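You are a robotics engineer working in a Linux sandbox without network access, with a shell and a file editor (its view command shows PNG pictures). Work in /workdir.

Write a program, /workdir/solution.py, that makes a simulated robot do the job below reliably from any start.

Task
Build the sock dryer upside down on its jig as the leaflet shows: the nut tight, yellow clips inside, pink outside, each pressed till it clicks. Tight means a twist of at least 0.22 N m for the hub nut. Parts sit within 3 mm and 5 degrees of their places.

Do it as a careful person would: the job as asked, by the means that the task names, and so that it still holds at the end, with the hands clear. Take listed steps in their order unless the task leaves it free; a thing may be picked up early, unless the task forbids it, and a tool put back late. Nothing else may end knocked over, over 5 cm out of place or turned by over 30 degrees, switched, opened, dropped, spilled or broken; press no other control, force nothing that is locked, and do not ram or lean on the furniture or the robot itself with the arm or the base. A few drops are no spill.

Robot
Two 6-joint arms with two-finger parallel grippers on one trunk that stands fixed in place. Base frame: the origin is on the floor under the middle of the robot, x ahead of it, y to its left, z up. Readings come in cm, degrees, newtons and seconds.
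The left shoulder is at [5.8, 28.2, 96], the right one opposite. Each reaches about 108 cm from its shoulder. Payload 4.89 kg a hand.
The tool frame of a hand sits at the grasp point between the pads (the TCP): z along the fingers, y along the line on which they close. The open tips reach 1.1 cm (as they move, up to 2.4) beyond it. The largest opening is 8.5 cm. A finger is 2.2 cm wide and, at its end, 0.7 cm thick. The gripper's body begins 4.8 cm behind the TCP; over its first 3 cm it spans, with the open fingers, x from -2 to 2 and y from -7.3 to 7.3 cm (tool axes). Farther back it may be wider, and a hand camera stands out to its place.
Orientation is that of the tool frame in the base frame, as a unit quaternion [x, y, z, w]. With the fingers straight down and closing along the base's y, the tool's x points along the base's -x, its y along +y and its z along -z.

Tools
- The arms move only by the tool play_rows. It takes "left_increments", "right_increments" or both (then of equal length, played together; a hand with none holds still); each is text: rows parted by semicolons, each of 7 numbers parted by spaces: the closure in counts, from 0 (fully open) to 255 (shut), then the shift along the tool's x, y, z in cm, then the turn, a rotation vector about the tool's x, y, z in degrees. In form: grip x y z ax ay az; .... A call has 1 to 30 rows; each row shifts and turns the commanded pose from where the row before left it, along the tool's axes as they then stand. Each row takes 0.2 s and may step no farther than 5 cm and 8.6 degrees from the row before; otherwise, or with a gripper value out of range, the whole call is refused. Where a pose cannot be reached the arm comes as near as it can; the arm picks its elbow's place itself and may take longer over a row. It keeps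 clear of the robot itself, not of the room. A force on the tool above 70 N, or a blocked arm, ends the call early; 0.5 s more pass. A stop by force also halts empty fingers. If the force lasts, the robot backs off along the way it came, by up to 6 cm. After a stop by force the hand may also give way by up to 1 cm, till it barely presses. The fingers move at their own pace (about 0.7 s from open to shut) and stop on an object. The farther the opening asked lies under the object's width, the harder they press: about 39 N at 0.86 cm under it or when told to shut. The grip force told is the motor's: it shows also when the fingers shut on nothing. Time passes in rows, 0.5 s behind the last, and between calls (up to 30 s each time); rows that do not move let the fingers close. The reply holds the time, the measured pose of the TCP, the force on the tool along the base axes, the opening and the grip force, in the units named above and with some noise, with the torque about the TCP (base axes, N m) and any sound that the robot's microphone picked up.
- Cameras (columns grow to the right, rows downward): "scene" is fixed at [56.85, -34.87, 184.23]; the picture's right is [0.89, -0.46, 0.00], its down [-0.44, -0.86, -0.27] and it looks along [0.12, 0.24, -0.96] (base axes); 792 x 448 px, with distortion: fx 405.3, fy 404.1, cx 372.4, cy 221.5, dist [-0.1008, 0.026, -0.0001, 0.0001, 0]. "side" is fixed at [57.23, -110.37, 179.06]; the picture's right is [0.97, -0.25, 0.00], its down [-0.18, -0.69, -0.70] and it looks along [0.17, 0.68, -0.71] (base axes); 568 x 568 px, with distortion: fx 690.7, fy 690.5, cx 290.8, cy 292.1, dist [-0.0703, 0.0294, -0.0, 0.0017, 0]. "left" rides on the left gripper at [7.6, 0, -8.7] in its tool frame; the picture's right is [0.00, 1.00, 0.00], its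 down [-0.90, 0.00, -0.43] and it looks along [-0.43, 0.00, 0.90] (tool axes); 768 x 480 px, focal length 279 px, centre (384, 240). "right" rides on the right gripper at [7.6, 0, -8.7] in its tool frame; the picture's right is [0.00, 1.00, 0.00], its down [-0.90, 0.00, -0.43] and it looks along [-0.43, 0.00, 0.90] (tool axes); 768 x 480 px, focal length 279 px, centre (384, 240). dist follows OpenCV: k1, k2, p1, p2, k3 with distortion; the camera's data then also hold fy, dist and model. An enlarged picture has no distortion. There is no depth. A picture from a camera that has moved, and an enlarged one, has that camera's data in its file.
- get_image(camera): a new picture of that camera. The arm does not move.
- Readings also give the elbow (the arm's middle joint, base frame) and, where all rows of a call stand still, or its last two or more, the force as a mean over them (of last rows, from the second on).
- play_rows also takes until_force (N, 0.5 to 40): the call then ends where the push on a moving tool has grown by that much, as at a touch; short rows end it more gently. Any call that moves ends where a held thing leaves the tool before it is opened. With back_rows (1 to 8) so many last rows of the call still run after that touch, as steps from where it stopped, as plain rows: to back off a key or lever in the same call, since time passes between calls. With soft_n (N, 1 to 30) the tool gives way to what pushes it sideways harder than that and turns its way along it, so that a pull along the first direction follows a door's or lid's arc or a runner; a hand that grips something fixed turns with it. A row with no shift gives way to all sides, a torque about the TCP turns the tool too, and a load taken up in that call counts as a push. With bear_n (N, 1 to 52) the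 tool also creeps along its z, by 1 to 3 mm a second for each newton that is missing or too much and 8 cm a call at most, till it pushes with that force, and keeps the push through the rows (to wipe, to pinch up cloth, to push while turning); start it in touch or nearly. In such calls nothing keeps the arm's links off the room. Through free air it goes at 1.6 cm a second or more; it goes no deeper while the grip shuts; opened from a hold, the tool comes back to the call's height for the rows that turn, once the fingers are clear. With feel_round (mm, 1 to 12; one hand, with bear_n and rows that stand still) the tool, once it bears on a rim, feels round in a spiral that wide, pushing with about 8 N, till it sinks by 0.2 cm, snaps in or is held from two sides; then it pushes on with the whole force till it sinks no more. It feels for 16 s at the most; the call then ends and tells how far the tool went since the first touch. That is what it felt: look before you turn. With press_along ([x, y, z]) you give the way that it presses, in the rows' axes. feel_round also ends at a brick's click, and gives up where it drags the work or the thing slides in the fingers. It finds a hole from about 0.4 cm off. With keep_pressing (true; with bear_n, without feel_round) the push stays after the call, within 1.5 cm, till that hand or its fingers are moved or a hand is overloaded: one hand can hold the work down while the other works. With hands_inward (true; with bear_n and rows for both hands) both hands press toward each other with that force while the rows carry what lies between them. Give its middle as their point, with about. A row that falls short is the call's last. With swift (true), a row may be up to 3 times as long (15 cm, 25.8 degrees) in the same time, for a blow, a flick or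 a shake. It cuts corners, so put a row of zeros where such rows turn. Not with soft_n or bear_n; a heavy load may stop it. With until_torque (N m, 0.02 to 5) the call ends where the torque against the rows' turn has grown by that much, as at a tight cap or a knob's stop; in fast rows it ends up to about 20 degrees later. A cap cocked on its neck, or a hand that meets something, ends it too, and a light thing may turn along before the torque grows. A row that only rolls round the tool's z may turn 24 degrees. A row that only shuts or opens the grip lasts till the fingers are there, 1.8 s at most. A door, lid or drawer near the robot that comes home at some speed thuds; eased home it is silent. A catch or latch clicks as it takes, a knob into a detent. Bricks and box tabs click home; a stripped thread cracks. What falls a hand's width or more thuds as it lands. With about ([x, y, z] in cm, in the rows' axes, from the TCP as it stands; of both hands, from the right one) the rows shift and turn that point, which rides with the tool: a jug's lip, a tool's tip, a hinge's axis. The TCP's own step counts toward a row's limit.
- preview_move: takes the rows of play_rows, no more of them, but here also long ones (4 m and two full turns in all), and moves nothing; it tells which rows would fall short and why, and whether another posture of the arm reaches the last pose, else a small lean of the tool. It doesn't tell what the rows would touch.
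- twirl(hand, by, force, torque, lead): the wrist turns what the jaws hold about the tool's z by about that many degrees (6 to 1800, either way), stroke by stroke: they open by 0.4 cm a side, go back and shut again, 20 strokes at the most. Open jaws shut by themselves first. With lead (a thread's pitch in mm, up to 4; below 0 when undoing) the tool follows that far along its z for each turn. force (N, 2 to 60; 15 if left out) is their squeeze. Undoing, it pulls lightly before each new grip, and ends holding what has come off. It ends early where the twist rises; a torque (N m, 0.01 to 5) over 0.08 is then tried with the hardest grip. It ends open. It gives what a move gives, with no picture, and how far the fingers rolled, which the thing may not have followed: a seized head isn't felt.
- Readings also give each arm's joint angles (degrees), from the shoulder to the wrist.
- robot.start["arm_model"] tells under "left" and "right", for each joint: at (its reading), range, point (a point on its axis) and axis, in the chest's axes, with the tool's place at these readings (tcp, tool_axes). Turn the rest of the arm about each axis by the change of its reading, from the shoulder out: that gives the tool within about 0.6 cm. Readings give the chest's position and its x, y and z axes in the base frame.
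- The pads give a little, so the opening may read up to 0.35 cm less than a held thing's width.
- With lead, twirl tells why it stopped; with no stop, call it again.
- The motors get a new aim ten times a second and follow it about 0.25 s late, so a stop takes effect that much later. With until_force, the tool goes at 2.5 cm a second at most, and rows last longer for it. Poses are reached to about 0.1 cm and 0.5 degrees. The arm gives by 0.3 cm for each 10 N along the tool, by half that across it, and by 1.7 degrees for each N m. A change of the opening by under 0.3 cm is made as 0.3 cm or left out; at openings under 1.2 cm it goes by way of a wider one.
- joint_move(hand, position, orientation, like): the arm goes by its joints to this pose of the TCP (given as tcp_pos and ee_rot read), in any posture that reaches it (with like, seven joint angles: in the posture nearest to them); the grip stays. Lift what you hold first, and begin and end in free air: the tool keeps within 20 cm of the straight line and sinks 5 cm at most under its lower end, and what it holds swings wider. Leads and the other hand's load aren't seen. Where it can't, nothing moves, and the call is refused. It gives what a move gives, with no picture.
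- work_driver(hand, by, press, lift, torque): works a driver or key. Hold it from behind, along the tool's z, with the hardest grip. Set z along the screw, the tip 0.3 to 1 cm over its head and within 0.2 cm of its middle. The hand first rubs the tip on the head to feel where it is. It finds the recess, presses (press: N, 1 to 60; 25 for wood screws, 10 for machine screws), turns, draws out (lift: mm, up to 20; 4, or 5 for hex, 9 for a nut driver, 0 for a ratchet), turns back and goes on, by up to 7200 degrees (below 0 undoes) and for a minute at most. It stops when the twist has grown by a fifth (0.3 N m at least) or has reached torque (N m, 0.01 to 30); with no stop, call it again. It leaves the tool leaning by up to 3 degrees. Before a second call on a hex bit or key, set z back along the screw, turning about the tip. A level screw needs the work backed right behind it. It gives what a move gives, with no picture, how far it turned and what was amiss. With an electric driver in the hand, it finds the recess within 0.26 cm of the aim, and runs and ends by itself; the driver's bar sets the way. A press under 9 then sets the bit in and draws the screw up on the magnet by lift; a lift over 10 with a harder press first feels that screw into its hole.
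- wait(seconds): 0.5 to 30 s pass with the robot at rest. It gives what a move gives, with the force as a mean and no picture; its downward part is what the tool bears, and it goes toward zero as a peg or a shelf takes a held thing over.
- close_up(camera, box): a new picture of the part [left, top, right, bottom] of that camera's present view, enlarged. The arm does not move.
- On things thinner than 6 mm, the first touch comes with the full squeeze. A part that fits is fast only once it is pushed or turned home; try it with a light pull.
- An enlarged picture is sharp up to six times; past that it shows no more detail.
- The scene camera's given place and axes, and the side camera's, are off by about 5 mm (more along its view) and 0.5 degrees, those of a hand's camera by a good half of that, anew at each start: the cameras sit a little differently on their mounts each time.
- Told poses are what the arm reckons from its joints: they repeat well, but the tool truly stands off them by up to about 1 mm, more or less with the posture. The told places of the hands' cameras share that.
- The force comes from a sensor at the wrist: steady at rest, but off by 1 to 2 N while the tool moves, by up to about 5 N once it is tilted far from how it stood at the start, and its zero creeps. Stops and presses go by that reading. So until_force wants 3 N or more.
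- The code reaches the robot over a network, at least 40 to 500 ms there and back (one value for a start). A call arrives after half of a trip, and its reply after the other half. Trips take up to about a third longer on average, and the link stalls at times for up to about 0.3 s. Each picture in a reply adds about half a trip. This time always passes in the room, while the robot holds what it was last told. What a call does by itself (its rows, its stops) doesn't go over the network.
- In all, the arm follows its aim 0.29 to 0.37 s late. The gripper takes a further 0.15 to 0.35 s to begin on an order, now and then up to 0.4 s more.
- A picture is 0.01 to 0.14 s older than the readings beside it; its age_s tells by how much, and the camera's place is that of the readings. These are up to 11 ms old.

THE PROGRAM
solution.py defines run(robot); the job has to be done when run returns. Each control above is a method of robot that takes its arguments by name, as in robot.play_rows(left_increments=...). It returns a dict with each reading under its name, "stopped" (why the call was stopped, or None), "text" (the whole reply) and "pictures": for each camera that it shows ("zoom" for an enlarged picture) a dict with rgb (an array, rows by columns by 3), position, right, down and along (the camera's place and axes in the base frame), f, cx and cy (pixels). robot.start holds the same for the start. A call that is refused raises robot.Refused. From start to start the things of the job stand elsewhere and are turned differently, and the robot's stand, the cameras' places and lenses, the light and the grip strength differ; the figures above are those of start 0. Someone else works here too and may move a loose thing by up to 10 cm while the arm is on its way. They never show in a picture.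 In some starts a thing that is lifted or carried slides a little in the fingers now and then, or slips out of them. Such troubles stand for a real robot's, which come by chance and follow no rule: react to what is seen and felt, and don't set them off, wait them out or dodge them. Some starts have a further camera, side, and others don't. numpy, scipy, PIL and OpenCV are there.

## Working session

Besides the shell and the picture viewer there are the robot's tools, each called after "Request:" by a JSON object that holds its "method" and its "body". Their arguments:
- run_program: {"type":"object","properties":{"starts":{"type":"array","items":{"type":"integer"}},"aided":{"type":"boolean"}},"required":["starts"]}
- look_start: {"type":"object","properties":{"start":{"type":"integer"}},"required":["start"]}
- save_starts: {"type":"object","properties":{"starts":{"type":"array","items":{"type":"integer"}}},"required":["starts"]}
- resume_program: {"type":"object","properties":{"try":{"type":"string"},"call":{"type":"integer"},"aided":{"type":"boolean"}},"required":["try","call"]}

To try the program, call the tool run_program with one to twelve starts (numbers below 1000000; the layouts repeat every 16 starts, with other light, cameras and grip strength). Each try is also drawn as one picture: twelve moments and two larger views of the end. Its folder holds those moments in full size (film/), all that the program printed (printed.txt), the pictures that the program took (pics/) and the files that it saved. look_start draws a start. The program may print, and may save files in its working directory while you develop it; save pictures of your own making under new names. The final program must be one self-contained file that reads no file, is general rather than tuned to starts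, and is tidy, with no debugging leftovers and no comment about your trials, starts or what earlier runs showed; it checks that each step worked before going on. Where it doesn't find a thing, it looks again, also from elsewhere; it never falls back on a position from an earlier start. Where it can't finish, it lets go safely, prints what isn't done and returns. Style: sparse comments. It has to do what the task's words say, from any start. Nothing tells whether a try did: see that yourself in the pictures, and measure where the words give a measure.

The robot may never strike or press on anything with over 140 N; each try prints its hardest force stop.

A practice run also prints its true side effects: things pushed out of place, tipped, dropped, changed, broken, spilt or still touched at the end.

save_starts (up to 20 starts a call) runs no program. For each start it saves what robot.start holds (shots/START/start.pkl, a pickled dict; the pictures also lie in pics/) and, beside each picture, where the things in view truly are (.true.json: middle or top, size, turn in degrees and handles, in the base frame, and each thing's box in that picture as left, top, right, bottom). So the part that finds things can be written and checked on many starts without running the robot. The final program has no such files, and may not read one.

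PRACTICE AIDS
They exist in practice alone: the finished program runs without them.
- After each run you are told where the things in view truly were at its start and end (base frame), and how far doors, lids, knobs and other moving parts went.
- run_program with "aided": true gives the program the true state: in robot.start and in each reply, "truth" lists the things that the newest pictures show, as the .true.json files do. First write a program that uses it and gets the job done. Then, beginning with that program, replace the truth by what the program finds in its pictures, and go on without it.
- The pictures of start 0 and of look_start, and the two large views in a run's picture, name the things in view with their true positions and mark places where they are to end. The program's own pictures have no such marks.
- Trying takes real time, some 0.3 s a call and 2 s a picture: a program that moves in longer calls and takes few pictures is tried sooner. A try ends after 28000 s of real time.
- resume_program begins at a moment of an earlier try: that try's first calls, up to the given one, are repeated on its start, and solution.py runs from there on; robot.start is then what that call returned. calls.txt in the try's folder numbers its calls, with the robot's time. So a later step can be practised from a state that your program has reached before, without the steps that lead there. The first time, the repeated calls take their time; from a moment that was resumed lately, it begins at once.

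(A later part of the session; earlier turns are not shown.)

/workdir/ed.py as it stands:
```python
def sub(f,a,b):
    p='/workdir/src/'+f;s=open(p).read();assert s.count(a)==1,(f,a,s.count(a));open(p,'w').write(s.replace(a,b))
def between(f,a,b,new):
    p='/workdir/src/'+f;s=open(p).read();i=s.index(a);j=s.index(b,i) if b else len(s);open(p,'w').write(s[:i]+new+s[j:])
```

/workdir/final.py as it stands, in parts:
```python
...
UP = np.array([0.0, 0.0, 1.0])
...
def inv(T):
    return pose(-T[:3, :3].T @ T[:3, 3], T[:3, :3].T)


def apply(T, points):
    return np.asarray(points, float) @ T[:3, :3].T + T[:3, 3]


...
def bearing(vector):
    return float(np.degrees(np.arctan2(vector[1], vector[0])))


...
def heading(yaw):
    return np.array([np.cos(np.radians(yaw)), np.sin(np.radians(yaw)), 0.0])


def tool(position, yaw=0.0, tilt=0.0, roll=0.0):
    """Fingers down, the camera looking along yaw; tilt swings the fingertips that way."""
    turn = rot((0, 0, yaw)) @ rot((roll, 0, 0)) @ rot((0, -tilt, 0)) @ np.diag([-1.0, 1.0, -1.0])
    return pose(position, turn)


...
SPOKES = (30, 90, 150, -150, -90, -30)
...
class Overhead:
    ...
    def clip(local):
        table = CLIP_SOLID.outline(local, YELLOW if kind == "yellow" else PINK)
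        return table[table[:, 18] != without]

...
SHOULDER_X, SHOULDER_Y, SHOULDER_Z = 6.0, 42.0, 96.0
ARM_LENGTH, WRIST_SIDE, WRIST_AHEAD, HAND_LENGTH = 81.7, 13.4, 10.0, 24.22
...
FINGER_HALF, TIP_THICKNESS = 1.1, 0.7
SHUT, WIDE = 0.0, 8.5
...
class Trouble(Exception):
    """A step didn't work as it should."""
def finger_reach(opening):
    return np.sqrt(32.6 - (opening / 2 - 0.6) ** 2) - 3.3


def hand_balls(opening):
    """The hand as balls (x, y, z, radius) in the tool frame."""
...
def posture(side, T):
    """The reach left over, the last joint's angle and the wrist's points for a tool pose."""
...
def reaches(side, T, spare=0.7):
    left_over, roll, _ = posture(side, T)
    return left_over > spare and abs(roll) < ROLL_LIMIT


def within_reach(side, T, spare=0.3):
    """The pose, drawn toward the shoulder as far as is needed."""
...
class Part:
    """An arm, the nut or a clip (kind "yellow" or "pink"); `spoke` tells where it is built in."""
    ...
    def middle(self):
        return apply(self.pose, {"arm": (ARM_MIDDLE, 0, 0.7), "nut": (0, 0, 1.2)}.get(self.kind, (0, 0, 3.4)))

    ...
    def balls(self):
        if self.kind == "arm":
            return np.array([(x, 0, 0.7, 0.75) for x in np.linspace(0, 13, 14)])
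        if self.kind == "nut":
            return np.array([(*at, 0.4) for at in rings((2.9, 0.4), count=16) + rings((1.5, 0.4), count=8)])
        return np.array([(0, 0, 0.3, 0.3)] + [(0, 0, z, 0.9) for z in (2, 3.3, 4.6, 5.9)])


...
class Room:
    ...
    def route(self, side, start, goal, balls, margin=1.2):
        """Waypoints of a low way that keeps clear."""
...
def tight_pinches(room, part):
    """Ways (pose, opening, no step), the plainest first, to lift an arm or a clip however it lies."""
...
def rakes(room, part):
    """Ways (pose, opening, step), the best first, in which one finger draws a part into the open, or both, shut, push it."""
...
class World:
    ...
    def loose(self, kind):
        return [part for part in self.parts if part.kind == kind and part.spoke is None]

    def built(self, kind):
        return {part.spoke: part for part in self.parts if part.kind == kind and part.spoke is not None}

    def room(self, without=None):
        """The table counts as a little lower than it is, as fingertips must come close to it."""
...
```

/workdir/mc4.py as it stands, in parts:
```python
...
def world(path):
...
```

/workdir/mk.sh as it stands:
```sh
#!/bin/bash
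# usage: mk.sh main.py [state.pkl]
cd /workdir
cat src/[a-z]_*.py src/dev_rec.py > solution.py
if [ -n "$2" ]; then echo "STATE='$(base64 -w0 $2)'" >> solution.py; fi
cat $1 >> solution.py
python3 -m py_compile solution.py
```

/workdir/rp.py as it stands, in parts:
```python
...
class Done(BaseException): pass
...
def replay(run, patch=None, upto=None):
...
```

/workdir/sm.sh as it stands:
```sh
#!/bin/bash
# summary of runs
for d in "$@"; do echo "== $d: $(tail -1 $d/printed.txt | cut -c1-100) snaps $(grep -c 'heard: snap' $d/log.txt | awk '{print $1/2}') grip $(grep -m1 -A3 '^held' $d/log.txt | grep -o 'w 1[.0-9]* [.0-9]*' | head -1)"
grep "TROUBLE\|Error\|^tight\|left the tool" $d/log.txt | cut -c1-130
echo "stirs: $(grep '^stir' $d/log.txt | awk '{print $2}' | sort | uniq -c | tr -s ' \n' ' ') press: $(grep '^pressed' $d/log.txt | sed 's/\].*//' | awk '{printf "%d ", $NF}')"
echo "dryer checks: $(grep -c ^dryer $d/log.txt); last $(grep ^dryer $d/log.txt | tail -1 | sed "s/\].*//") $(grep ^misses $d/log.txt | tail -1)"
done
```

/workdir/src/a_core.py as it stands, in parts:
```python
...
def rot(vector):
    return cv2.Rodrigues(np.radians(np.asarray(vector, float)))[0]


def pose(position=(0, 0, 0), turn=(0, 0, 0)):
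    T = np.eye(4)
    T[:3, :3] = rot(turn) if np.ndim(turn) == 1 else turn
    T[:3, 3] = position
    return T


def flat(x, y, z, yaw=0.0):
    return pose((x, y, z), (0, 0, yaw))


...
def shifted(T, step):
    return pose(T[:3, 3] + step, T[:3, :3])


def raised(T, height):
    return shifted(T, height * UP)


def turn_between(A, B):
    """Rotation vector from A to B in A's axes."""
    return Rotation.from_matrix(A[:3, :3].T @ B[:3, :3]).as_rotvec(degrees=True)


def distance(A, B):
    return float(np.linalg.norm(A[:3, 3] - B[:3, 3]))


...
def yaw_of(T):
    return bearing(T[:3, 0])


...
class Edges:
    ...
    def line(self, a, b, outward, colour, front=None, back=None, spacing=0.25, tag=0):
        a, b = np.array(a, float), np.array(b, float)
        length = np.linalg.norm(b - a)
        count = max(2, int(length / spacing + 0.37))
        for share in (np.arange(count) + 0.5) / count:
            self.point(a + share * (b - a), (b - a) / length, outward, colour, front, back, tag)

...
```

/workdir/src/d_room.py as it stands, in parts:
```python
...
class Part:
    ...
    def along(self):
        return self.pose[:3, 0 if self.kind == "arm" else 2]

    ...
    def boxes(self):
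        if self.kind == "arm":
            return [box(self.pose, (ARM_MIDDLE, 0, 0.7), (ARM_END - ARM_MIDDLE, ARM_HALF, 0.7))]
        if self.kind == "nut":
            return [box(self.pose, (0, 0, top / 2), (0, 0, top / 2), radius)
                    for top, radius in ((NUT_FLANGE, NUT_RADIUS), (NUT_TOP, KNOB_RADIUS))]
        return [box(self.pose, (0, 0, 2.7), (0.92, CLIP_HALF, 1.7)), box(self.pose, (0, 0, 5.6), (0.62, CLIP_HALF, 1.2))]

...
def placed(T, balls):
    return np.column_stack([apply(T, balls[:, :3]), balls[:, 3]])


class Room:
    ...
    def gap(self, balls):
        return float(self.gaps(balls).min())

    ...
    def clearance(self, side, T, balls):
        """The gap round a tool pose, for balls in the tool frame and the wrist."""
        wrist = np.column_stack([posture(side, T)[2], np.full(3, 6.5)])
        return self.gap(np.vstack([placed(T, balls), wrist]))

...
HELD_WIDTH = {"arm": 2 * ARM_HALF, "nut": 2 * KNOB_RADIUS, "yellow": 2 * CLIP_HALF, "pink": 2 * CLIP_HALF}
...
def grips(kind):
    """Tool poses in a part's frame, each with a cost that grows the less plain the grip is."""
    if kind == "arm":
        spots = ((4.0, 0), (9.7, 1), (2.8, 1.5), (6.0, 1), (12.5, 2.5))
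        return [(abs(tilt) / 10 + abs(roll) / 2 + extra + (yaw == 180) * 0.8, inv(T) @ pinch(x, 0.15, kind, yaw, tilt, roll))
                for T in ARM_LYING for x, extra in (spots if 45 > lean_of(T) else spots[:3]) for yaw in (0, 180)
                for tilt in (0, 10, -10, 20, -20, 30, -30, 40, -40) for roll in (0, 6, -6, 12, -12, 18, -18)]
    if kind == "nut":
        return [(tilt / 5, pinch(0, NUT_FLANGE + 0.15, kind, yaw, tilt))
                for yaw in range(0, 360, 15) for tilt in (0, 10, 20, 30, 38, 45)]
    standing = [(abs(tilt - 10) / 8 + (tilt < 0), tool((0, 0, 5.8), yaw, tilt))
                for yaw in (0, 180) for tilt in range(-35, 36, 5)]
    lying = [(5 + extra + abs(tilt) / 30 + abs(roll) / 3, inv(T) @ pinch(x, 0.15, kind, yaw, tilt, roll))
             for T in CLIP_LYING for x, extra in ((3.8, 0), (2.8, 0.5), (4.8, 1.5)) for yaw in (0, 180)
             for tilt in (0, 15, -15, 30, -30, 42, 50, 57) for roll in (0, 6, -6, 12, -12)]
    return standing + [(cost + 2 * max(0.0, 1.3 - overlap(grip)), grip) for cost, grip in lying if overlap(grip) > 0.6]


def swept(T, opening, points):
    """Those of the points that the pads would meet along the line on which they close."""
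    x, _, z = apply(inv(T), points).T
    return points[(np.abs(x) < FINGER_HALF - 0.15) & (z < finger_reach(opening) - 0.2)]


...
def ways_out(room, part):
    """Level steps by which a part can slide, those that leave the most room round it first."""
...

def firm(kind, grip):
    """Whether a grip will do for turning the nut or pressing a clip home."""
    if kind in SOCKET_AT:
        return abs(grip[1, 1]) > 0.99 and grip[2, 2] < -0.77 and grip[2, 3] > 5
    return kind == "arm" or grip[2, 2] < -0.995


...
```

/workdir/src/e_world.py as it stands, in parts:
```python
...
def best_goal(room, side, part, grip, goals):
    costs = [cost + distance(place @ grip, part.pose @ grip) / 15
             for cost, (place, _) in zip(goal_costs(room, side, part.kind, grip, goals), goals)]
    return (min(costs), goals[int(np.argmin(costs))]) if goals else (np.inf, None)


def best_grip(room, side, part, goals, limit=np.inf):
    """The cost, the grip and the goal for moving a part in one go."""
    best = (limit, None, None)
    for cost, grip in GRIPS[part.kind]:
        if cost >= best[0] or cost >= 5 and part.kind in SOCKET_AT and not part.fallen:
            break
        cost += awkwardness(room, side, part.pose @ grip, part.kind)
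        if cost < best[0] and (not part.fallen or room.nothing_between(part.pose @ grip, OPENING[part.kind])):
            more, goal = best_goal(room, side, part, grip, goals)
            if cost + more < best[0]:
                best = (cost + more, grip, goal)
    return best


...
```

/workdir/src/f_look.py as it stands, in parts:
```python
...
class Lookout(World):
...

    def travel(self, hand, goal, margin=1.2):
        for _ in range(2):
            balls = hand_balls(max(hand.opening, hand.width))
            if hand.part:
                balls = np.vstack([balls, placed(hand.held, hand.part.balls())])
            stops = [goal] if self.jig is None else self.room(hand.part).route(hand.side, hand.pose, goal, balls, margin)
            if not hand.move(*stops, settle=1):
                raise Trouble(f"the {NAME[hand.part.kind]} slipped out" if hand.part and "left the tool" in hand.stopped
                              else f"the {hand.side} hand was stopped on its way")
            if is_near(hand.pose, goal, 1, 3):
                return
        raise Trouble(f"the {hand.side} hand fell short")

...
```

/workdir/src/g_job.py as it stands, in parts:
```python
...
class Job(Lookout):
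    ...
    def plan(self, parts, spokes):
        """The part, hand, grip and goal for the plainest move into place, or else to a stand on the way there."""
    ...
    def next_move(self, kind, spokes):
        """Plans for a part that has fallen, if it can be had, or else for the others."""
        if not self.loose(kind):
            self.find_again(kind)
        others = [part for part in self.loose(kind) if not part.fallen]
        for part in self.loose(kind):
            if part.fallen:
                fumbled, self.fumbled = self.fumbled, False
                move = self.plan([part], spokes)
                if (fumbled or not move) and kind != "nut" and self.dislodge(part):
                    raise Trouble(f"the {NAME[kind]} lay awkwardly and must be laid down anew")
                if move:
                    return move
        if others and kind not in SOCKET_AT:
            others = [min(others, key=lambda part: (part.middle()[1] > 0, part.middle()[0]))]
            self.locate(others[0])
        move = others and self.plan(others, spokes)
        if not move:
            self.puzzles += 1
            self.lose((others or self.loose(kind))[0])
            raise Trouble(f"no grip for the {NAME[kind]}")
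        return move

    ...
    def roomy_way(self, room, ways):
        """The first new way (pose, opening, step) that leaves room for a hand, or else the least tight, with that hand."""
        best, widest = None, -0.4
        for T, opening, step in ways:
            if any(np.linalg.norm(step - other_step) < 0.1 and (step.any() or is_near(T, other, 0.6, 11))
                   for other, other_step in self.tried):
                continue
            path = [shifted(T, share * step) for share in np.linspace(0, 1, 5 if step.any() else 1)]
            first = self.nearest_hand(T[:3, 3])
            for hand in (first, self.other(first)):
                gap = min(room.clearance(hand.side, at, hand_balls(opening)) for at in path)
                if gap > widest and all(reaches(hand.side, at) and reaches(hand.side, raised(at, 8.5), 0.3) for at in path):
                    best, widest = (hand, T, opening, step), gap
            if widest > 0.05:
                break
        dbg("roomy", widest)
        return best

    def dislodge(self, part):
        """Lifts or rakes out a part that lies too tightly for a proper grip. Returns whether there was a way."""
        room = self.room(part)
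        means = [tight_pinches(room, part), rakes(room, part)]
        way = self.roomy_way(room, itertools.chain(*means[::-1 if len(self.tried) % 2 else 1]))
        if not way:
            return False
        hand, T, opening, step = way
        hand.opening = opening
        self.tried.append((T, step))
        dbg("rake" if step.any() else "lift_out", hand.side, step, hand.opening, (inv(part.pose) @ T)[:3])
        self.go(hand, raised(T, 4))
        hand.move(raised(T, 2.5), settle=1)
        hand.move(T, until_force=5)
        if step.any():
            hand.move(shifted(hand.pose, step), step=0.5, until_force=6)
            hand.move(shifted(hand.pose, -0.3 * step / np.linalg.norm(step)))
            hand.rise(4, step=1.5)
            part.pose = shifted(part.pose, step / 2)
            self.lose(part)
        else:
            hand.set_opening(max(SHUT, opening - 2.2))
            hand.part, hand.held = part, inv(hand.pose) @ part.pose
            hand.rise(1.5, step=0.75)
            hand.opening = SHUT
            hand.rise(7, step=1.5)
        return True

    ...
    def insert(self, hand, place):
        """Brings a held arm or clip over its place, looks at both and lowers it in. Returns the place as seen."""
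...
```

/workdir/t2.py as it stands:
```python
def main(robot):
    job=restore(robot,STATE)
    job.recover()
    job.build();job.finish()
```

```bash
cd /workdir; cat > /tmp/sm1.py <<'E'
import sys; sys.path.insert(0,'/workdir')
from mc4 import *
job=world('runs/050_start81/state_129.pkl')
hand=job.hands[0]
part=[p for p in job.loose('arm')]
print([(p.middle(),yaw_of(p.pose)) for p in part], list(job.built('arm')))
p=part[0]; p.pose=flat(95.45,33.85,74,0)
mv=job.plan([p],[s for s in SPOKES if s not in job.built('arm')])
_,hand,grip,(place,spoke)=mv
print(grip.round(3),spoke)
start=raised(p.pose@grip,1.5); goal=raised(place,2.6)@grip
print(posture('left',start)[:2],posture('left',goal)[:2])
t=time.time()
try: print(len(line('left',start,goal,1.2)))
except Exception as e: print(e)
for d in ((0,0,0),(0.6,0.05,-0.5),(-0.6,0.05,-0.5)):
  goal=raised(place,2.6)@shifted(grip,d)
  try: print(len(job.room(p).route('left',start,goal,hand_balls(1.4))))
  except Exception as e: print(e)
print(time.time()-t)
E
python3 /tmp/sm1.py; grep -n "def tool" -A8 src/a_core.py; grep -n "def turn_between" -A4 src/a_core.py;  grep -n "def inv" -A6 src/a_core.py
```

```text
[(array([102.04978974,  33.98417985,  74.69975141]), 0.2493218981379487)] [150, -150, -90, 90]
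[[-0.985  0.     0.174  5.686]
 [ 0.     1.     0.     0.   ]
 [-0.174  0.    -0.985  2.713]
 [ 0.     0.     0.     1.   ]] 30
(np.float64(1.1261629856203257), np.float64(3.268225429345345)) (np.float64(2.7207882617171606), np.float64(-46.84478426394553))
26
2
2
2
0.03546714782714844
79:def tool(position, yaw=0.0, tilt=0.0, roll=0.0):
80-    """Fingers down, the camera looking along yaw; tilt swings the fingertips that way."""
81-    turn = rot((0, 0, yaw)) @ rot((roll, 0, 0)) @ rot((0, -tilt, 0)) @ np.diag([-1.0, 1.0, -1.0])
82-    return pose(position, turn)
83-
84-
85-# ---------------------------------------------------------------- pictures
86-
87-class View:
50:def turn_between(A, B):
51-    """Rotation vector from A to B in A's axes."""
52-    return Rotation.from_matrix(A[:3, :3].T @ B[:3, :3]).as_rotvec(degrees=True)
53-
54-
34:def inv(T):
35-    return pose(-T[:3, :3].T @ T[:3, 3], T[:3, :3].T)
36-
37-
38-def apply(T, points):
39-    return np.asarray(points, float) @ T[:3, :3].T + T[:3, 3]
40-
```

```bash
cd /workdir; cat > /tmp/sm1.py <<'E'
import sys; sys.path.insert(0,'/workdir')
from mc4 import *
job=world('runs/050_start81/state_129.pkl')
hand=job.hands[0]
part=[p for p in job.loose('arm')]
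p=part[0]; p.pose=flat(108.42,33.91,74,180)
mv=job.plan([p],[s for s in SPOKES if s not in job.built('arm')])
_,hand,grip,(place,spoke)=mv
print(grip.round(3),spoke)
start=raised(p.pose@grip,1.5); goal=raised(place,2.6)@grip
print(posture('left',start)[:2],posture('left',goal)[:2])
t=time.time()
def line2(side, start, goal, count):
    swing = np.cross(start[:3, 2], goal[:3, 2])
    swing *= np.degrees(np.arccos(np.clip(start[:3, 2] @ goal[:3, 2], -1, 1))) / max(np.linalg.norm(swing), 1e-9)
    roll_from, roll_to = posture(side, start)[1], posture(side, goal)[1]
    for k in range(count+1):
        share=k/count
        T0=pose(start[:3, 3] + share * (goal[:3, 3] - start[:3, 3]), rot(share * swing) @ start[:3, :3])
        T = within_reach(side, T0, 0.1)
        missing = roll_from + share * (roll_to - roll_from) - posture(side, T)[1]
        U=T @ pose(turn=(0, 0, missing))
        print(share,U[:3,3].round(1),distance(T,T0).round(2),round(missing),round(posture(side,U)[1]),turn_between(U,goal).round(1))
line2('left',start,goal,10)
for d in ((0,0,0),(0.6,0.05,-0.5),(-0.6,0.05,-0.5),(-0.6,0.05,0.5),(0.6,0,0.5)):
  goal=raised(place,2.6)@shifted(grip,d)
  try: print(posture('left',goal)[:2],len(job.room(p).route('left',start,goal,hand_balls(1.4))))
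  except Exception as e: print(d,e)
print(time.time()-t)
E
python3 /tmp/sm1.py; sed -n 1,82p src/a_core.py
```

```text
[[ 0.985 -0.    -0.174 10.014]
 [-0.054 -0.951 -0.304  0.55 ]
 [-0.165  0.309 -0.937  3.175]
 [ 0.     0.     0.     1.   ]] 30
(np.float64(2.831126440322251), np.float64(1.479911100819547)) (np.float64(0.9458198477315847), np.float64(143.020827830306))
"""Builds the sock dryer on its jig: six arms, the hub nut, the yellow clips, the pink clips.

Lengths are in cm and angles in degrees. A pose is a 4x4 matrix in the base frame.
"""
import copy
import itertools

import cv2
import numpy as np
from scipy import ndimage
from scipy.spatial import ConvexHull
from scipy.spatial.transform import Rotation

UP = np.array([0.0, 0.0, 1.0])


# ---------------------------------------------------------------- poses

def rot(vector):
    return cv2.Rodrigues(np.radians(np.asarray(vector, float)))[0]


def pose(position=(0, 0, 0), turn=(0, 0, 0)):
    T = np.eye(4)
    T[:3, :3] = rot(turn) if np.ndim(turn) == 1 else turn
    T[:3, 3] = position
    return T


def flat(x, y, z, yaw=0.0):
    return pose((x, y, z), (0, 0, yaw))


def inv(T):
    return pose(-T[:3, :3].T @ T[:3, 3], T[:3, :3].T)


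def apply(T, points):
    return np.asarray(points, float) @ T[:3, :3].T + T[:3, 3]


def shifted(T, step):
    return pose(T[:3, 3] + step, T[:3, :3])


def raised(T, height):
    return shifted(T, height * UP)


def turn_between(A, B):
    """Rotation vector from A to B in A's axes."""
    return Rotation.from_matrix(A[:3, :3].T @ B[:3, :3]).as_rotvec(degrees=True)


def distance(A, B):
    return float(np.linalg.norm(A[:3, 3] - B[:3, 3]))


def is_near(A, B, length, angle):
    return distance(A, B) < length and np.linalg.norm(turn_between(A, B)) < angle


def bearing(vector):
    return float(np.degrees(np.arctan2(vector[1], vector[0])))


def yaw_of(T):
    return bearing(T[:3, 0])


def lean_of(T):
    return float(np.degrees(np.arccos(np.clip(T[2, 2], -1, 1))))


def heading(yaw):
    return np.array([np.cos(np.radians(yaw)), np.sin(np.radians(yaw)), 0.0])


def tool(position, yaw=0.0, tilt=0.0, roll=0.0):
    """Fingers down, the camera looking along yaw; tilt swings the fingertips that way."""
    turn = rot((0, 0, yaw)) @ rot((roll, 0, 0)) @ rot((0, -tilt, 0)) @ np.diag([-1.0, 1.0, -1.0])
    return pose(position, turn)Traceback (most recent call last):
  File "/tmp/sm1.py", line 24, in <module>
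    line2('left',start,goal,10)
    ~~~~~^^^^^^^^^^^^^^^^^^^^^^
  File "/tmp/sm1.py", line 23, in line2
    print(share,U[:3,3].round(1),distance(T,T0).round(2),round(missing),round(posture(side,U)[1]),turn_between(U,goal).round(1))
                                 ^^^^^^^^^^^^^^^^^^^^
AttributeError: 'float' object has no attribute 'round'
```

```bash
cd /workdir; sed -i 's/distance(T,T0).round(2)/round(distance(T,T0),2)/' /tmp/sm1.py; python3 /tmp/sm1.py
```

```text
[[ 0.985 -0.    -0.174 10.014]
 [-0.054 -0.951 -0.304  0.55 ]
 [-0.165  0.309 -0.937  3.175]
 [ 0.     0.     0.     1.   ]] 30
(np.float64(2.831126440322251), np.float64(1.479911100819547)) (np.float64(0.9458198477315847), np.float64(143.020827830306))
0.0 [98.4 33.4 78.7] 0.0 0 1 [ 24.8 -46.4 140.5]
0.1 [97.9 30.8 78.9] 0.0 15 16 [ 15.7 -41.9 127.8]
0.2 [97.5 28.2 79.2] 0.0 30 30 [  8.6 -36.9 114.5]
0.3 [97.  25.6 79.5] 0.0 45 44 [  3.1 -31.6 100.9]
0.4 [96.5 23.1 79.8] 0.0 60 58 [ -0.8 -26.2  86.9]
0.5 [96.  20.5 80. ] 0.0 75 72 [ -3.4 -20.9  72.7]
0.6 [95.6 17.9 80.3] 0.0 89 86 [ -4.7 -15.9  58.4]
0.7 [95.1 15.3 80.6] 0.0 104 101 [ -4.9 -11.1  43.9]
0.8 [94.6 12.7 80.8] 0.0 119 115 [-4.2 -6.8 29.3]
0.9 [94.1 10.2 81.1] 0.0 133 129 [-2.5 -3.1 14.7]
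1.0 [93.7  7.6 81.4] 0.0 148 143 [ 0.  0. -0.]
(np.float64(0.9458198477315847), np.float64(143.020827830306)) 2
(np.float64(0.6092014952669018), np.float64(143.29553614783805)) 2
(np.float64(1.443245862879749), np.float64(142.7968999297715)) 2
(np.float64(1.349815466509554), np.float64(142.7968874144049)) 2
(np.float64(0.48015675374917066), np.float64(143.26896559820784)) 2
0.0345613956451416
```

```bash
cd /workdir; cat rp.py | head -40; cat src/dev_rec.py; cat t1.py
```

```text
"""replay(run, patch): runs a try's own solution.py on its logged replies"""
import pickle, os, sys
class Done(BaseException): pass
class Replay:
    class Refused(Exception): pass
    def __init__(s, run, upto=None):
        s.start, s.log = pickle.load(open(run + '/log.pkl', 'rb')); s.n = 0; s.upto = upto or len(s.log)
    def __getattr__(s, name):
        def g(**k):
            if s.n >= s.upto: raise Done()
            n, kk, r = s.log[s.n]; s.n += 1
            assert n == name, (s.n, n, name)
            if 'truth' in r: s.truth = r['truth']
            return r
        return g
def replay(run, patch=None, upto=None):
    run = os.path.abspath(run); here = os.getcwd(); os.makedirs('/tmp/rp', exist_ok=True); os.chdir('/tmp/rp')
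    G = {}; exec(compile(open(run + '/solution.py').read(), 'sol', 'exec'), G)
    G['checkpoint'] = lambda job: None
    robot = Replay(run, upto)
    if patch: patch(G, robot)
    try: G['main'](robot)
    except Done: pass
    os.chdir(here)
    return G

import pickle, time, traceback
np.set_printoptions(suppress=True, linewidth=200, precision=3)
_log = open('log.txt', 'w')
def wrap(a): return (a + 180.0) % 360.0 - 180.0
def dbg(*a):
    _log.write(' '.join(str(round(float(v), 3)) if isinstance(v, (float, np.floating)) else str(v) for v in a) + '\n'); _log.flush()
class Rec:
    def __init__(s, robot):
        s._r = robot; s.start = robot.start; s.Refused = robot.Refused; s.log = []; s.n = 0
    def __getattr__(s, n):
        f = getattr(s._r, n)
        def g(**k):
            r = f(**k); s.n += 1
            s.log.append((n, k, {a: b for a, b in r.items()}))
            if 'truth' in r: s.truth = r['truth']
            extra = [l for l in r['text'].split('\n') if not l.startswith(('left_', 'right_', 'chest', 't: ', 'taken', 'truth')) and 'joints allow' not in l and 'times; it has' not in l]
            h = 'left' if 'left_increments' in k or k.get('hand') == 'left' else 'right'
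            if 't' in r:
                dbg('   #%d' % s.n, n[:5], h[0], 't', r['t'], r[h + '_tcp_pos'], 'F', r[h + '_wrist_force'], 'M', r[h + '_ft_torque'], 'w', r[h + '_gripper_width'], r[h + '_grasp_force'], {a: b for a, b in k.items() if 'incr' not in a and a != 'hand'} or '', extra or '')
            else: dbg('   #%d' % s.n, n, k.get('camera'))
            return r
        return g
    def save(s): pickle.dump((s.start, s.log), open('log.pkl', 'wb'))
def truth_of(robot, kind, T):
    tr = getattr(robot, '__dict__', {}).get('truth')
    if not tr: return ''
    things = tr['things'] if isinstance(tr, dict) else tr
    mid = Part(kind, T).middle()
    c = [x for x in things if kind in x['name']]
    if not c: return 'T:none'
    x = min(c, key=lambda x: np.linalg.norm(mid - x['centre']))
    return 'T:est-true %s yaw %.1f tilt %.1f/%s' % ((mid - x['centre']).round(2), wrap(2 * (yaw_of(T) - x['yaw'])) / 2, lean_of(T), x['tilt'])
def checkpoint(job):
    import copy
    r = job.robot; job.robot = None
    for h in job.hands: h.robot = None
    d = {k: v for k, v in job.__dict__.items() if k not in ('hands', 'parts', 'overview')}
    d['parts'] = [dict(p.__dict__) for p in job.parts]
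    d['hands'] = [{**h.__dict__, 'part': job.parts.index(h.part) if h.part else None} for h in job.hands]
    pickle.dump(d, open('state_%d.pkl' % r.n, 'wb'))
    job.robot = r
    for h in job.hands: h.robot = r
    dbg('checkpoint', r.n)
def restore(robot, blob):
    import base64
    d = pickle.loads(base64.b64decode(blob)); job = Job.__new__(Job); job.last_seen = {}; job.overview = None; job.__dict__.update(d); job.doubts = []; job.swings = []; job.tried = []; job.puzzles = 0; job.fumbled = False; job.straight_with = d.get("straight_with", 0); job.robot = robot
    job.parts = []
    for x in d['parts']:
        p = Part.__new__(Part); p.fallen = False; p.__dict__.update(x); job.parts.append(p)
    job.hands = []
    for x in d['hands']:
        h = Hand.__new__(Hand); h.__dict__.update(x); h.robot = robot; h.part = None if x['part'] is None else job.parts[x['part']]; job.hands.append(h)
    for h in job.hands: h.read(robot.start)
    job.overview = View(robot.get_image(camera='scene')['pictures']['scene']); job.overview.camera = job.scene_shift @ job.overview.told
    return job
def run(robot):
    robot = Rec(robot)
    try: main(robot)
    except SystemExit: print('exit')
    except Exception: dbg(traceback.format_exc()); print(traceback.format_exc()[-300:])
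    robot.save()
def main(robot):
    job=Job(robot)
    job.build();job.finish()
```

```bash
cd /workdir; cat > /tmp/r1.py <<'E'
import sys; sys.path.insert(0,'/workdir')
from rp import *
import numpy as np
def patch(G,robot):
    L=G['line']
    def line(side,a,b,step):
        try: return L(side,a,b,step)
        except G['Trouble']:
            pickle.dump((side,a,b,step),open('/tmp/line.pkl','wb')); print(side,a,b,step,G['posture'](side,a)[:2],G['posture'](side,b)[:2],sep='\n'); raise Done()
    G['line']=line
replay('runs/050_start81',patch,145)
E
time python3 /tmp/r1.py
```

```text
Trouble: the arm slipped out.
Trouble: the arm isn't where it was.
left
[[ 0.844  0.517 -0.139 88.781]
 [ 0.509 -0.856 -0.094  8.685]
 [-0.168  0.009 -0.986 81.931]
 [ 0.     0.     0.     1.   ]]
[[ 0.844  0.517 -0.139 94.476]
 [ 0.509 -0.856 -0.094  7.537]
 [-0.168  0.009 -0.986 81.931]
 [ 0.     0.     0.     1.   ]]
1.2
(np.float64(0.30031606882570827), np.float64(137.90737130271106))
(np.float64(-5.459642495313403), np.float64(137.90737130271106))
real	0m31.002s
user	0m30.272s
sys	0m0.571s
```

```bash
cd /workdir; cp -r src src_bak10; cat > /tmp/e.py <<'E'
from ed import *
sub('d_room.py','for roll in (0, 6, -6, 12, -12, 18, -18)]','for roll in (0, 6, -6, 12, -12)]')
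sub('d_room.py','''def swept(T, opening, points):''','''def squared(kind, grip):
    """What becomes of a grip once the pads have laid the part's faces against them."""
    face = max(np.vstack([np.eye(3), -np.eye(3)]), key=lambda normal: normal @ grip[:3, 1])
    contact = apply(grip, (0, 0, finger_reach(HELD_WIDTH[kind]) - 0.6))
    return pose(contact, np.degrees(np.cross(grip[:3, 1], face)) * (kind != "nut")) @ shifted(grip, -contact)


def swept(T, opening, points):''')
sub('d_room.py','''def firm(kind, grip):''','''def pulls(room, part):
    """Ways (pose, opening, step) in which the shut fingers, stretched out, draw a far part toward the robot."""
    itself, middle = Room(part.boxes()), part.middle()
    inward = np.array([SHOULDER_X, np.sign(middle[1]) * SHOULDER_Y]) - middle[:2]
    if np.linalg.norm(inward) < ARM_LENGTH + WRIST_AHEAD:
        return
    for step in sorted(ways_out(room, part), key=lambda step: -step[:2] @ inward):
        way = step / np.linalg.norm(step)
        if way[:2] @ inward < 0.5 * np.linalg.norm(inward):
            continue
        for spot, tilt, skew in itertools.product((0, 2, -2, 4.5, -4.5), (25, 33, 40, 46), (0, 15, -15)):
            for T in (tool((0, 0, 0), bearing(-way) + skew, tilt), tool((0, 0, 0), bearing(way) + skew, -tilt)):
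                tip = min(apply(T, [(x, 0, finger_reach(SHUT)) for x in (-FINGER_HALF, FINGER_HALF)]), key=lambda at: at[2])
                T = shifted(T, middle + spot * part.along() - 0.4 * UP - tip)
                while itself.gap(placed(T, hand_balls(SHUT))) < 0.15:
                    T = shifted(T, -0.2 * way)
                yield T, SHUT, step


def firm(kind, grip):''')
sub('e_world.py','more, goal = best_goal(room, side, part, grip, goals)','more, goal = best_goal(room, side, part, squared(part.kind, grip), goals)')
sub('g_job.py','''        move = others and self.plan(others, spokes)
        if not move:
''','''        move = others and self.plan(others, spokes)
        if others and not move and kind == "arm" and self.dislodge(others[0]):
            raise Trouble("the arm lay awkwardly and must be laid down anew")
        if not move:
''')
sub('g_job.py','''itertools.chain(*means[::-1 if len(self.tried) % 2 else 1]))''','''itertools.chain(pulls(room, part), *means[::-1 if len(self.tried) % 2 else 1]))''')
sub('g_job.py','"""Lifts or rakes out a part that lies too tightly for a proper grip. Returns whether there was a way."""','"""Draws or lifts out a part that lies too far or too tightly for a proper grip. Returns whether there was a way."""')
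sub('f_look.py','''    def travel(self, hand, goal, margin=1.2):
''','''    def travel(self, hand, goal, margin=1.2):
        if posture(hand.side, goal)[0] < -1:
            raise Trouble(f"the {hand.side} hand can't reach that far")
''')
E
PYTHONPATH=. python3 /tmp/e.py; ls -d runs/0[45]*_start* | awk -F'start' '{print $2%16, $0}' | sort -n | awk '{a[$1]=$2} END{for(k in a) print k,a[k]}' | sort -n
```

```text
0 runs/050_start80
1 runs/050_start81
2 runs/050_start82
3 runs/050_start83
4 runs/050_start84
5 runs/050_start85
6 runs/050_start86
7 runs/050_start87
8 runs/049_start72
9 runs/049_start73
10 runs/049_start74
11 runs/049_start75
12 runs/050_start76
13 runs/050_start77
14 runs/050_start78
15 runs/050_start79
```

```bash
cd /workdir; nproc; cat > mc7.py <<'E'
import sys; sys.path.insert(0,'/workdir')
from mc4 import *
import re,copy
from multiprocessing import Pool
RUNS={}
for d in sorted(glob.glob('runs/047_start*')+glob.glob('runs/050_start*')):
    st=sorted(glob.glob(d+'/state_*.pkl'),key=lambda s:int(re.findall(r'state_(\d+)',s)[0]))
    RUNS[int(d.split('start')[1])%16]=st[0]
def way_for(job,p):
    room=job.room(p)
    return job.roomy_way(room,itertools.chain(pulls(room,p),tight_pinches(room,p),rakes(room,p)))
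def one(a):
    lay,seed,move=a
    job=world(RUNS[lay]); rng=np.random.default_rng(seed*100+lay); out=[]
    for p in job.loose('arm')+job.loose('nut'):
        old=p.pose
        if move:
            if np.hypot(p.middle()[0]-6,abs(p.middle()[1])-42)<85 and rng.random()<0.8: continue
            for _ in range(50):
                m=pose(Part(p.kind,old).middle())
                p.pose=shifted(m@flat(0,0,0,rng.uniform(-15,15))@inv(m)@old,rng.uniform(4,10)*heading(rng.uniform(0,360)))
                c=p.middle()
                if job.room(p).gap(placed(p.pose,p.balls())+(0,0,0.85,0))>0.1 and np.hypot(c[0]-5.8,abs(c[1])-28.2)<108 and c[0]>58: break
            else: p.pose=old; continue
        for sp in ([[s] for s in (SPOKES if not move else [rng.choice(SPOKES)])] if p.kind=='arm' else [[0]]):
            t=time.time()
            mv=job.plan([p],sp)
            if mv: res='direct' if mv[3][1] is not None else 'stone'
            elif p.kind=='arm':
                w=way_for(job,p); res='none' if not w else ('pull' if w[2]==SHUT and w[1][2,2]>-0.93 and w[3][0]<-1 else 'rake' if w[3].any() else 'lift')
            else: res='none'
            out.append((res,lay,p.kind,p.middle()[:2].round(1),round(yaw_of(p.pose)),sp[0],round(time.time()-t,1)))
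        p.pose=old
    return out
if __name__=='__main__':
    move=int(sys.argv[1])
    jobs=[(l,s,move) for l in range(16) for s in range(max(1,move))]
    with Pool(4) as P: R=sum(P.map(one,jobs,1),[])
    import collections; print(collections.Counter((r[0],r[2]) for r in R))
    for r in R:
        if r[0] not in('direct','stone') or r[-1]>8: print(r)
    print('stones',[(r[1],tuple(r[3].astype(int).tolist()),r[5]) for r in R if r[0]=='stone'][:40] if not move else '')
E
time OMP_NUM_THREADS=1 timeout 570 python3 mc7.py 0
```

```text
2
Counter({('direct', 'arm'): 557, ('stone', 'arm'): 13, ('stone', 'nut'): 10, ('direct', 'nut'): 6, ('pull', 'arm'): 6})
('pull', 3, 'arm', array([102.6,  28.7]), 80, 30, 0.6)
('pull', 3, 'arm', array([102.6,  28.7]), 80, 90, 0.7)
('pull', 3, 'arm', array([102.6,  28.7]), 80, 150, 0.7)
('pull', 3, 'arm', array([102.6,  28.7]), 80, -150, 0.7)
('pull', 3, 'arm', array([102.6,  28.7]), 80, -90, 0.7)
('pull', 3, 'arm', array([102.6,  28.7]), 80, -30, 0.7)
stones [(0, (108, 25), 0), (1, (102, 34), 150), (1, (89, -43), 30), (1, (99, 22), 0), (3, (105, -39), 30), (3, (105, -39), 90), (3, (105, -39), -30), (3, (101, 13), 0), (4, (106, 34), 0), (5, (111, -32), 30), (5, (111, -32), 90), (5, (111, -32), -30), (5, (96, 10), 0), (6, (95, 17), 0), (8, (109, 23), 0), (9, (107, 17), 90), (9, (107, 17), 150), (9, (107, 17), -150), (9, (107, 17), -30), (10, (99, 11), -150), (10, (78, 22), 0), (12, (95, 12), 0), (14, (95, 16), 0)]
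real	0m13.153s
user	0m25.474s
sys	0m0.087s
```

```bash
cd /workdir; time OMP_NUM_THREADS=1 timeout 570 python3 mc7.py 25 | cut -c1-150 | grep -v "^('pull'" | head -70
```

```text
Counter({('direct', 'arm'): 845, ('stone', 'nut'): 188, ('direct', 'nut'): 99, ('stone', 'arm'): 66, ('pull', 'arm'): 43, ('none', 'nut'): 16, ('none'
('none', 0, 'nut', array([112.8,  28. ]), 0, 0, 0.8)
('none', 0, 'nut', array([109.9,  18.9]), 0, 0, 0.8)
('none', 0, 'nut', array([113.2,  22.3]), 14, 0, 0.8)
('none', 0, 'nut', array([113. ,  27.2]), -8, 0, 0.8)
('none', 0, 'nut', array([112. ,  29.3]), -6, 0, 0.8)
('none', 0, 'nut', array([109.6,  17.3]), -6, 0, 0.8)
('none', 1, 'arm', array([107.6,  -5.8]), 83, np.int64(-150), 68.0)
('lift', 1, 'arm', array([ 89.9, -39.7]), -179, np.int64(150), 0.9)
('lift', 1, 'arm', array([106.4,  -7.6]), 73, np.int64(30), 12.3)
('none', 3, 'arm', array([109.6,  21.8]), 74, np.int64(-150), 89.4)
('none', 3, 'nut', array([110.3,  17.8]), 1, 0, 0.7)
('none', 3, 'arm', array([110.8,  29.6]), 73, np.int64(90), 128.9)
('none', 4, 'nut', array([108.9,  26.7]), -2, 0, 0.7)
('none', 4, 'nut', array([111.3,  30.5]), 6, 0, 0.7)
('none', 4, 'nut', array([109.1,  26.6]), -2, 0, 0.7)
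('none', 4, 'nut', array([112.7,  37.8]), 10, 0, 0.7)
('lift', 7, 'arm', array([ 76.5, -32.7]), 92, np.int64(-90), 2.2)
('rake', 7, 'arm', array([ 76.8, -31.1]), 93, np.int64(150), 12.4)
('none', 8, 'nut', array([113.1,  30.2]), -11, 0, 0.8)
('none', 8, 'nut', array([111.9,  19.2]), 9, 0, 0.7)
('none', 8, 'nut', array([112.5,  27.9]), 11, 0, 0.8)
('none', 8, 'nut', array([112. ,  17.8]), 13, 0, 0.8)
('none', 8, 'nut', array([113.6,  24.5]), 9, 0, 0.8)
('none', 9, 'arm', array([110.4, -51.2]), 84, np.int64(150), 157.9)
('rake', 9, 'arm', array([109.4,  10.8]), 23, np.int64(90), 71.8)
('none', 9, 'arm', array([112.4,  14.3]), 28, np.int64(-30), 161.5)
('lift', 9, 'arm', array([ 86.5, -36.9]), 4, np.int64(-30), 0.8)
('rake', 9, 'arm', array([112.4,  18.5]), 30, np.int64(150), 173.4)
('lift', 9, 'arm', array([108.1,  10.9]), 30, np.int64(150), 19.9)
('lift', 9, 'arm', array([112.4,  21.7]), 26, np.int64(-30), 19.9)
('none', 9, 'arm', array([112. , -47.3]), 59, np.int64(30), 109.5)
('rake', 12, 'arm', array([94.9, -3.5]), 90, np.int64(-30), 1.3)
('rake', 12, 'arm', array([102.3, -14.9]), 97, np.int64(-150), 15.6)
('rake', 12, 'arm', array([102.4, -14.1]), 92, np.int64(90), 14.0)
stones 
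real	5m27.962s
user	10m44.085s
sys	0m0.136s
```

```bash
cd /workdir; cat > /tmp/e.py <<'E'
from ed import *
sub('d_room.py','(25, 33, 40, 46), (0, 15, -15))','(25, 33, 40, 46, 52), (0, 15, -15))')
sub('g_job.py','if gap > widest and all(reaches(hand.side, at) and reaches(hand.side, raised(at, 8.5), 0.3) for at in path):','if gap > widest and all(reaches(hand.side, raised(at, height), 0.3) for at in path for height in (0, 8.5)):')
E
PYTHONPATH=. python3 /tmp/e.py; cat > /tmp/p1.py <<'E'
import sys; sys.path.insert(0,'/workdir')
from mc4 import *
job=world('runs/050_start81/state_173.pkl')
p=job.loose('arm')[0]
for x in (104,106,108,110,111,112,113):
    p.pose=flat(x,44.2,74,91)@flat(-6.5,0,0); t=time.time(); room=job.room(p)
    w=job.roomy_way(room,pulls(room,p))
    print(x,bool(job.plan([p],[-30])),w and (w[0].side,w[1][:3,3].round(1),w[1][:3,2].round(2),w[1][:3,0].round(2),w[3].round(1),round(posture('left',w[1])[0],2),round(room.clearance('left',w[1],hand_balls(0)),2)),round(time.time()-t,1))
E
python3 /tmp/p1.py; ./mk.sh t2.py runs/050_start81/state_173.pkl
```

```text
104 False ('left', array([105.6,  44.2,  76.9]), array([ 0.42,  0.  , -0.91]), array([-0.91,  0.  , -0.42]), array([-5.,  0.,  0.]), np.float64(2.4), 1.26) 0.3
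106 False ('left', array([107.4,  44.2,  76.9]), array([ 0.54,  0.  , -0.84]), array([-0.84,  0.  , -0.54]), array([-5.,  0.,  0.]), np.float64(2.77), 1.28) 0.3
108 False ('left', array([109.4,  44.2,  76.9]), array([ 0.54,  0.  , -0.84]), array([-0.84,  0.  , -0.54]), array([-5.,  0.,  0.]), np.float64(0.75), 1.28) 0.3
110 False ('left', array([111.1,  44.2,  76.8]), array([ 0.64,  0.  , -0.77]), array([-0.77,  0.  , -0.64]), array([-5.,  0.,  0.]), np.float64(0.54), 1.29) 0.3
111 False ('left', array([112.1,  44.2,  76.7]), array([ 0.72,  0.  , -0.69]), array([-0.69,  0.  , -0.72]), array([-5.,  0.,  0.]), np.float64(0.5), 0.45) 0.3
112 False None 6.5
113 False None 6.4
```

Request:
{"method": "resume_program", "body": {"try": "050_start81", "call": 173}}

```text
start 81: the program ran to its end; ended at 1361 s after 454 calls; force stops 0; side effects: none; picture: runs/051_start81/film.png
truly, at the start (base frame, cm): dryer arm middle [70.6, 19.6, 74.7], turned 38.0 degrees; dryer arm middle [73.7, -22.8, 74.7], turned -44.0 degrees; dryer arm middle [101.2, 44.1, 74.7], turned 94.0 degrees; dryer arm middle [100.8, -11.3, 74.7], turned -111.0 degrees; dryer arm middle [101.9, 33.9, 74.7], turned -180.0 degrees; dryer arm middle [89.0, -43.5, 74.7], turned 171.0 degrees; hub nut middle [99.0, 22.1, 75.2], turned 127.0 degrees; yellow sock clip middle [85.0, 38.0, 78.0], turned -90.0 degrees; yellow sock clip middle [85.0, 32.5, 78.0], turned -90.0 degrees; yellow sock clip middle [85.0, 27.0, 78.0], turned -90.0 degrees; yellow sock clip middle [90.6, 38.0, 78.0], turned -90.0 degrees; yellow sock clip middle [90.6, 32.5, 78.0], turned -90.0 degrees; yellow sock clip middle [90.6, 27.0, 78.0], turned -90.0 degrees; pink sock clip middle [85.0, -25.0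, 78.0], turned -90.0 degrees; pink sock clip middle [85.0, -30.5, 78.0], turned -90.0 degrees; pink sock clip middle [85.0, -36.0, 78.0], turned -90.0 degrees
truly, at the end (base frame, cm): dryer arm middle [83.2, 9.7, 76.3], turned 90.0 degrees; dryer arm middle [75.6, 5.3, 76.3], turned 151.0 degrees; dryer arm middle [90.8, -3.4, 76.3], turned -30.0 degrees; dryer arm middle [75.6, -3.4, 76.3], turned -150.0 degrees; dryer arm middle [90.8, 5.4, 76.3], turned 31.0 degrees; dryer arm middle [83.1, -7.8, 76.3], turned -91.0 degrees; hub nut middle [83.2, 1.0, 78.0], turned 180.0 degrees; yellow sock clip middle [75.3, 5.5, 79.4], turned -29.0 degrees; yellow sock clip middle [83.2, 10.1, 79.4], turned -89.0 degrees; yellow sock clip middle [91.1, 5.6, 79.4], turned -149.0 degrees; yellow sock clip middle [75.3, -3.5, 79.4], turned 31.0 degrees; yellow sock clip middle [83.1, -8.1, 79.4], turned 89.0 degrees; yellow sock clip middle [91.1, -3.6, 79.4], turned 150.0 degrees; pink sock clip middle [95.9, 8.4, 79.4], turned 31.0 degrees; pink sock clip middle [83.2, 15.7, 79.4], turned 91.0 degrees; pink sock clip middle [70.4, 8.2, 79.4], turned -29.0 degrees
Trouble: the arm lay awkwardly and must be laid down anew.
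Trouble: the arm lay awkwardly and must be laid down anew.
The dryer is built.
```

```bash
cd /workdir; head -60 runs/051_start81/log.txt | cut -c1-210; ./sm.sh runs/051_start81
```

```text
   #1 get_image scene
   #2 wait r t 351.6 [40.14, -37.77, 104.17] F [0.5, -0.2, -0.9] M [0.02, 0.08, -0.01] w 2.44 0.0 {'seconds': 0.5} 
   #3 play_ l t 353.1 [93.24, 6.77, 85.49] F [0.2, -0.4, -0.2] M [0.06, 0.02, 0.04] w 2.41 0.1  
   #4 wait r t 354.3 [40.14, -37.76, 104.17] F [0.9, -0.2, -1.1] M [0.03, 0.13, -0.01] w 2.44 0.0 {'seconds': 0.5} 
checkpoint 4
   #5 play_ l t 359.6 [39.85, 37.83, 103.94] F [0.3, -0.9, 0.0] M [0.13, 0.04, 0.01] w 2.41 0.1  
   #6 get_image scene
   #7 play_ l t 366.2 [105.49, 44.3, 89.18] F [0.9, -0.5, 1.4] M [0.07, 0.19, 0.07] w 2.41 0.1  
   #8 close_up left
locate arm [(array([110.132,  37.584]), 91, [0.94, 1.0, 1.0, 0.75]), (array([109.852,  50.586]), -89, [0.94, 1.0, 0.1, 0.1])]
collars 1 [0.18 0.1  0.12 0.12]
plan arm inf left False
roomy 1.285
rake left [-5.  0.  0.] 0.0 [[ 0.016  1.    -0.014  6.476]
 [ 0.766 -0.021 -0.643 -1.114]
 [-0.643 -0.    -0.766  2.829]]
   #9 play_ l t 369.2 [111.06, 44.09, 80.85] F [1.2, -0.1, 1.9] M [0.04, 0.3, 0.04] w 0.0 33.9  
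   #10 play_ l t 370.5 [111.03, 44.11, 79.38] F [1.6, -0.5, 2.1] M [0.08, 0.36, 0.06] w 0.0 34.2  
   #11 play_ l t 372.4 [111.11, 44.07, 76.75] F [1.5, -0.5, 2.1] M [0.1, 0.34, 0.08] w 0.0 33.9 {'until_force': 5} 
   #12 play_ l t 375.3 [106.18, 44.02, 76.79] F [1.4, -0.2, 1.6] M [0.07, 0.3, 0.04] w 0.0 33.8 {'until_force': 6} 
   #13 play_ l t 376.3 [106.44, 44.02, 76.81] F [1.1, -0.5, 1.4] M [0.11, 0.24, 0.08] w 0.0 33.9  
   #14 play_ l t 377.8 [106.48, 44.0, 80.83] F [1.2, -0.2, 0.9] M [0.06, 0.2, 0.06] w 0.0 33.8  
TROUBLE the arm lay awkwardly and must be laid down anew
   #15 wait r t 379.0 [40.14, -37.76, 104.17] F [0.1, -0.4, -1.0] M [0.06, 0.02, -0.01] w 2.44 0.1 {'seconds': 0.5} 
   #16 play_ l t 380.7 [106.49, 44.01, 80.84] F [1.5, -0.3, 0.9] M [0.07, 0.23, 0.06] w 2.41 0.0  
   #17 play_ l t 382.1 [106.42, 44.04, 84.8] F [1.4, -0.1, 1.1] M [0.04, 0.24, 0.03] w 2.41 0.0  
   #18 wait r t 383.3 [40.14, -37.76, 104.17] F [0.4, -0.6, -1.1] M [0.07, 0.06, 0.0] w 2.44 0.1 {'seconds': 0.5} 
checkpoint 18
   #19 play_ l t 388.9 [40.02, 37.95, 103.97] F [0.6, -0.3, 0.5] M [0.05, 0.09, 0.02] w 2.41 0.2  
   #20 get_image scene
  listed arm [105.405  44.222  74.7  ] 90.827 1.921
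   #21 play_ l t 395.3 [100.78, 43.94, 89.12] F [1.2, -0.5, 2.1] M [0.08, 0.29, 0.09] w 2.41 0.1  
   #22 close_up left
locate arm [(array([105.455,  37.581]), 91, [0.92, 1.0, 1.0, 0.82]), (array([105.267,  50.584]), -89, [0.93, 1.0, 0.0, 0.12])]
collars 1 [0.2  0.13 0.11 0.17]
plan arm inf left False
roomy 0.726
rake left [-4.924 -0.868  0.   ] 0.0 [[-0.145  0.987  0.068  6.754]
 [ 0.895  0.16  -0.417 -1.572]
 [-0.423  0.    -0.906  2.92 ]]
   #23 play_ l t 398.5 [106.93, 44.32, 80.98] F [0.8, -0.5, 1.7] M [0.06, 0.2, 0.08] w 0.0 33.5  
   #24 play_ l t 399.7 [106.96, 44.33, 79.38] F [0.6, -0.5, 1.2] M [0.05, 0.14, 0.08] w 0.0 34.0  
   #25 play_ l t 401.6 [106.95, 44.33, 76.9] F [0.6, -0.6, 1.1] M [0.06, 0.14, 0.08] w 0.0 33.6 {'until_force': 5} 
   #26 play_ l t 404.6 [102.02, 43.53, 76.84] F [1.3, -0.7, 1.2] M [0.09, 0.23, 0.08] w 0.0 34.0 {'until_force': 6} 
   #27 play_ l t 405.7 [102.32, 43.54, 76.87] F [0.8, -0.3, 1.0] M [0.04, 0.18, 0.05] w 0.0 33.9  
   #28 play_ l t 407.2 [102.31, 43.52, 80.9] F [1.1, -0.5, 0.4] M [0.08, 0.16, 0.07] w 0.0 33.4  
TROUBLE the arm lay awkwardly and must be laid down anew
   #29 wait r t 408.3 [40.14, -37.76, 104.17] F [0.4, -0.6, -0.7] M [0.08, 0.06, -0.01] w 2.44 0.1 {'seconds': 0.5} 
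   #30 play_ l t 410.0 [102.31, 43.52, 80.88] F [1.0, -0.6, 0.3] M [0.1, 0.15, 0.08] w 2.41 0.0  
   #31 play_ l t 411.5 [102.3, 43.53, 84.86] F [0.7, -0.2, 0.4] M [0.04, 0.12, 0.03] w 2.41 0.2  
   #32 wait r t 412.6 [40.14, -37.76, 104.17] F [0.5, -0.6, -0.8] M [0.08, 0.09, 0.0] w 2.44 0.1 {'seconds': 0.5} 
checkpoint 32
   #33 play_ l t 418.1 [39.9, 38.07, 103.82] F [0.7, -0.6, 0.0] M [0.07, 0.11, 0.01] w 2.41 0.0  
   #34 get_image scene
  listed arm [100.953  43.706  74.7  ] 96.827 1.911
   #35 play_ l t 424.3 [100.32, 43.74, 90.09] F [1.0, -0.6, 1.4] M [0.08, 0.17, 0.04] w 2.41 0.1  
   #36 close_up left
locate arm [(array([101.708,  37.126]), 97, [0.94, 1.0, 1.0, 0.72]), (array([100.163,  50.04 ]), -83, [0.94, 1.0, 0.3, 0.07])]
collars 1 [0.18 0.08 0.14 0.16]
plan arm 11.018 left (array([3.686, 0.37 , 3.052]), array([-0.985, -0.036, -0.17 ]), array([ 0.174, -0.205, -0.963]), array([85.259, -0.188, 75.601]), -30)
== runs/051_start81: The dryer is built. snaps 12 grip w 1.49 41.2
TROUBLE the arm lay awkwardly and must be laid down anew
TROUBLE the arm lay awkwardly and must be laid down anew
tight 0.43
stirs:  4 0.07 1 0.13 1 0.2 1 0.3  press: 21 27 22 19 29 18 20 20 26 21 25 27 
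dryer checks: 11; last dryer [-0.089 -0.009 -0.359  0.715  0.917  0.945 -0.067 -0.287  0.31  misses [ 0.1    0.196  0.166 -0.144 -0.244 -0.077]
```

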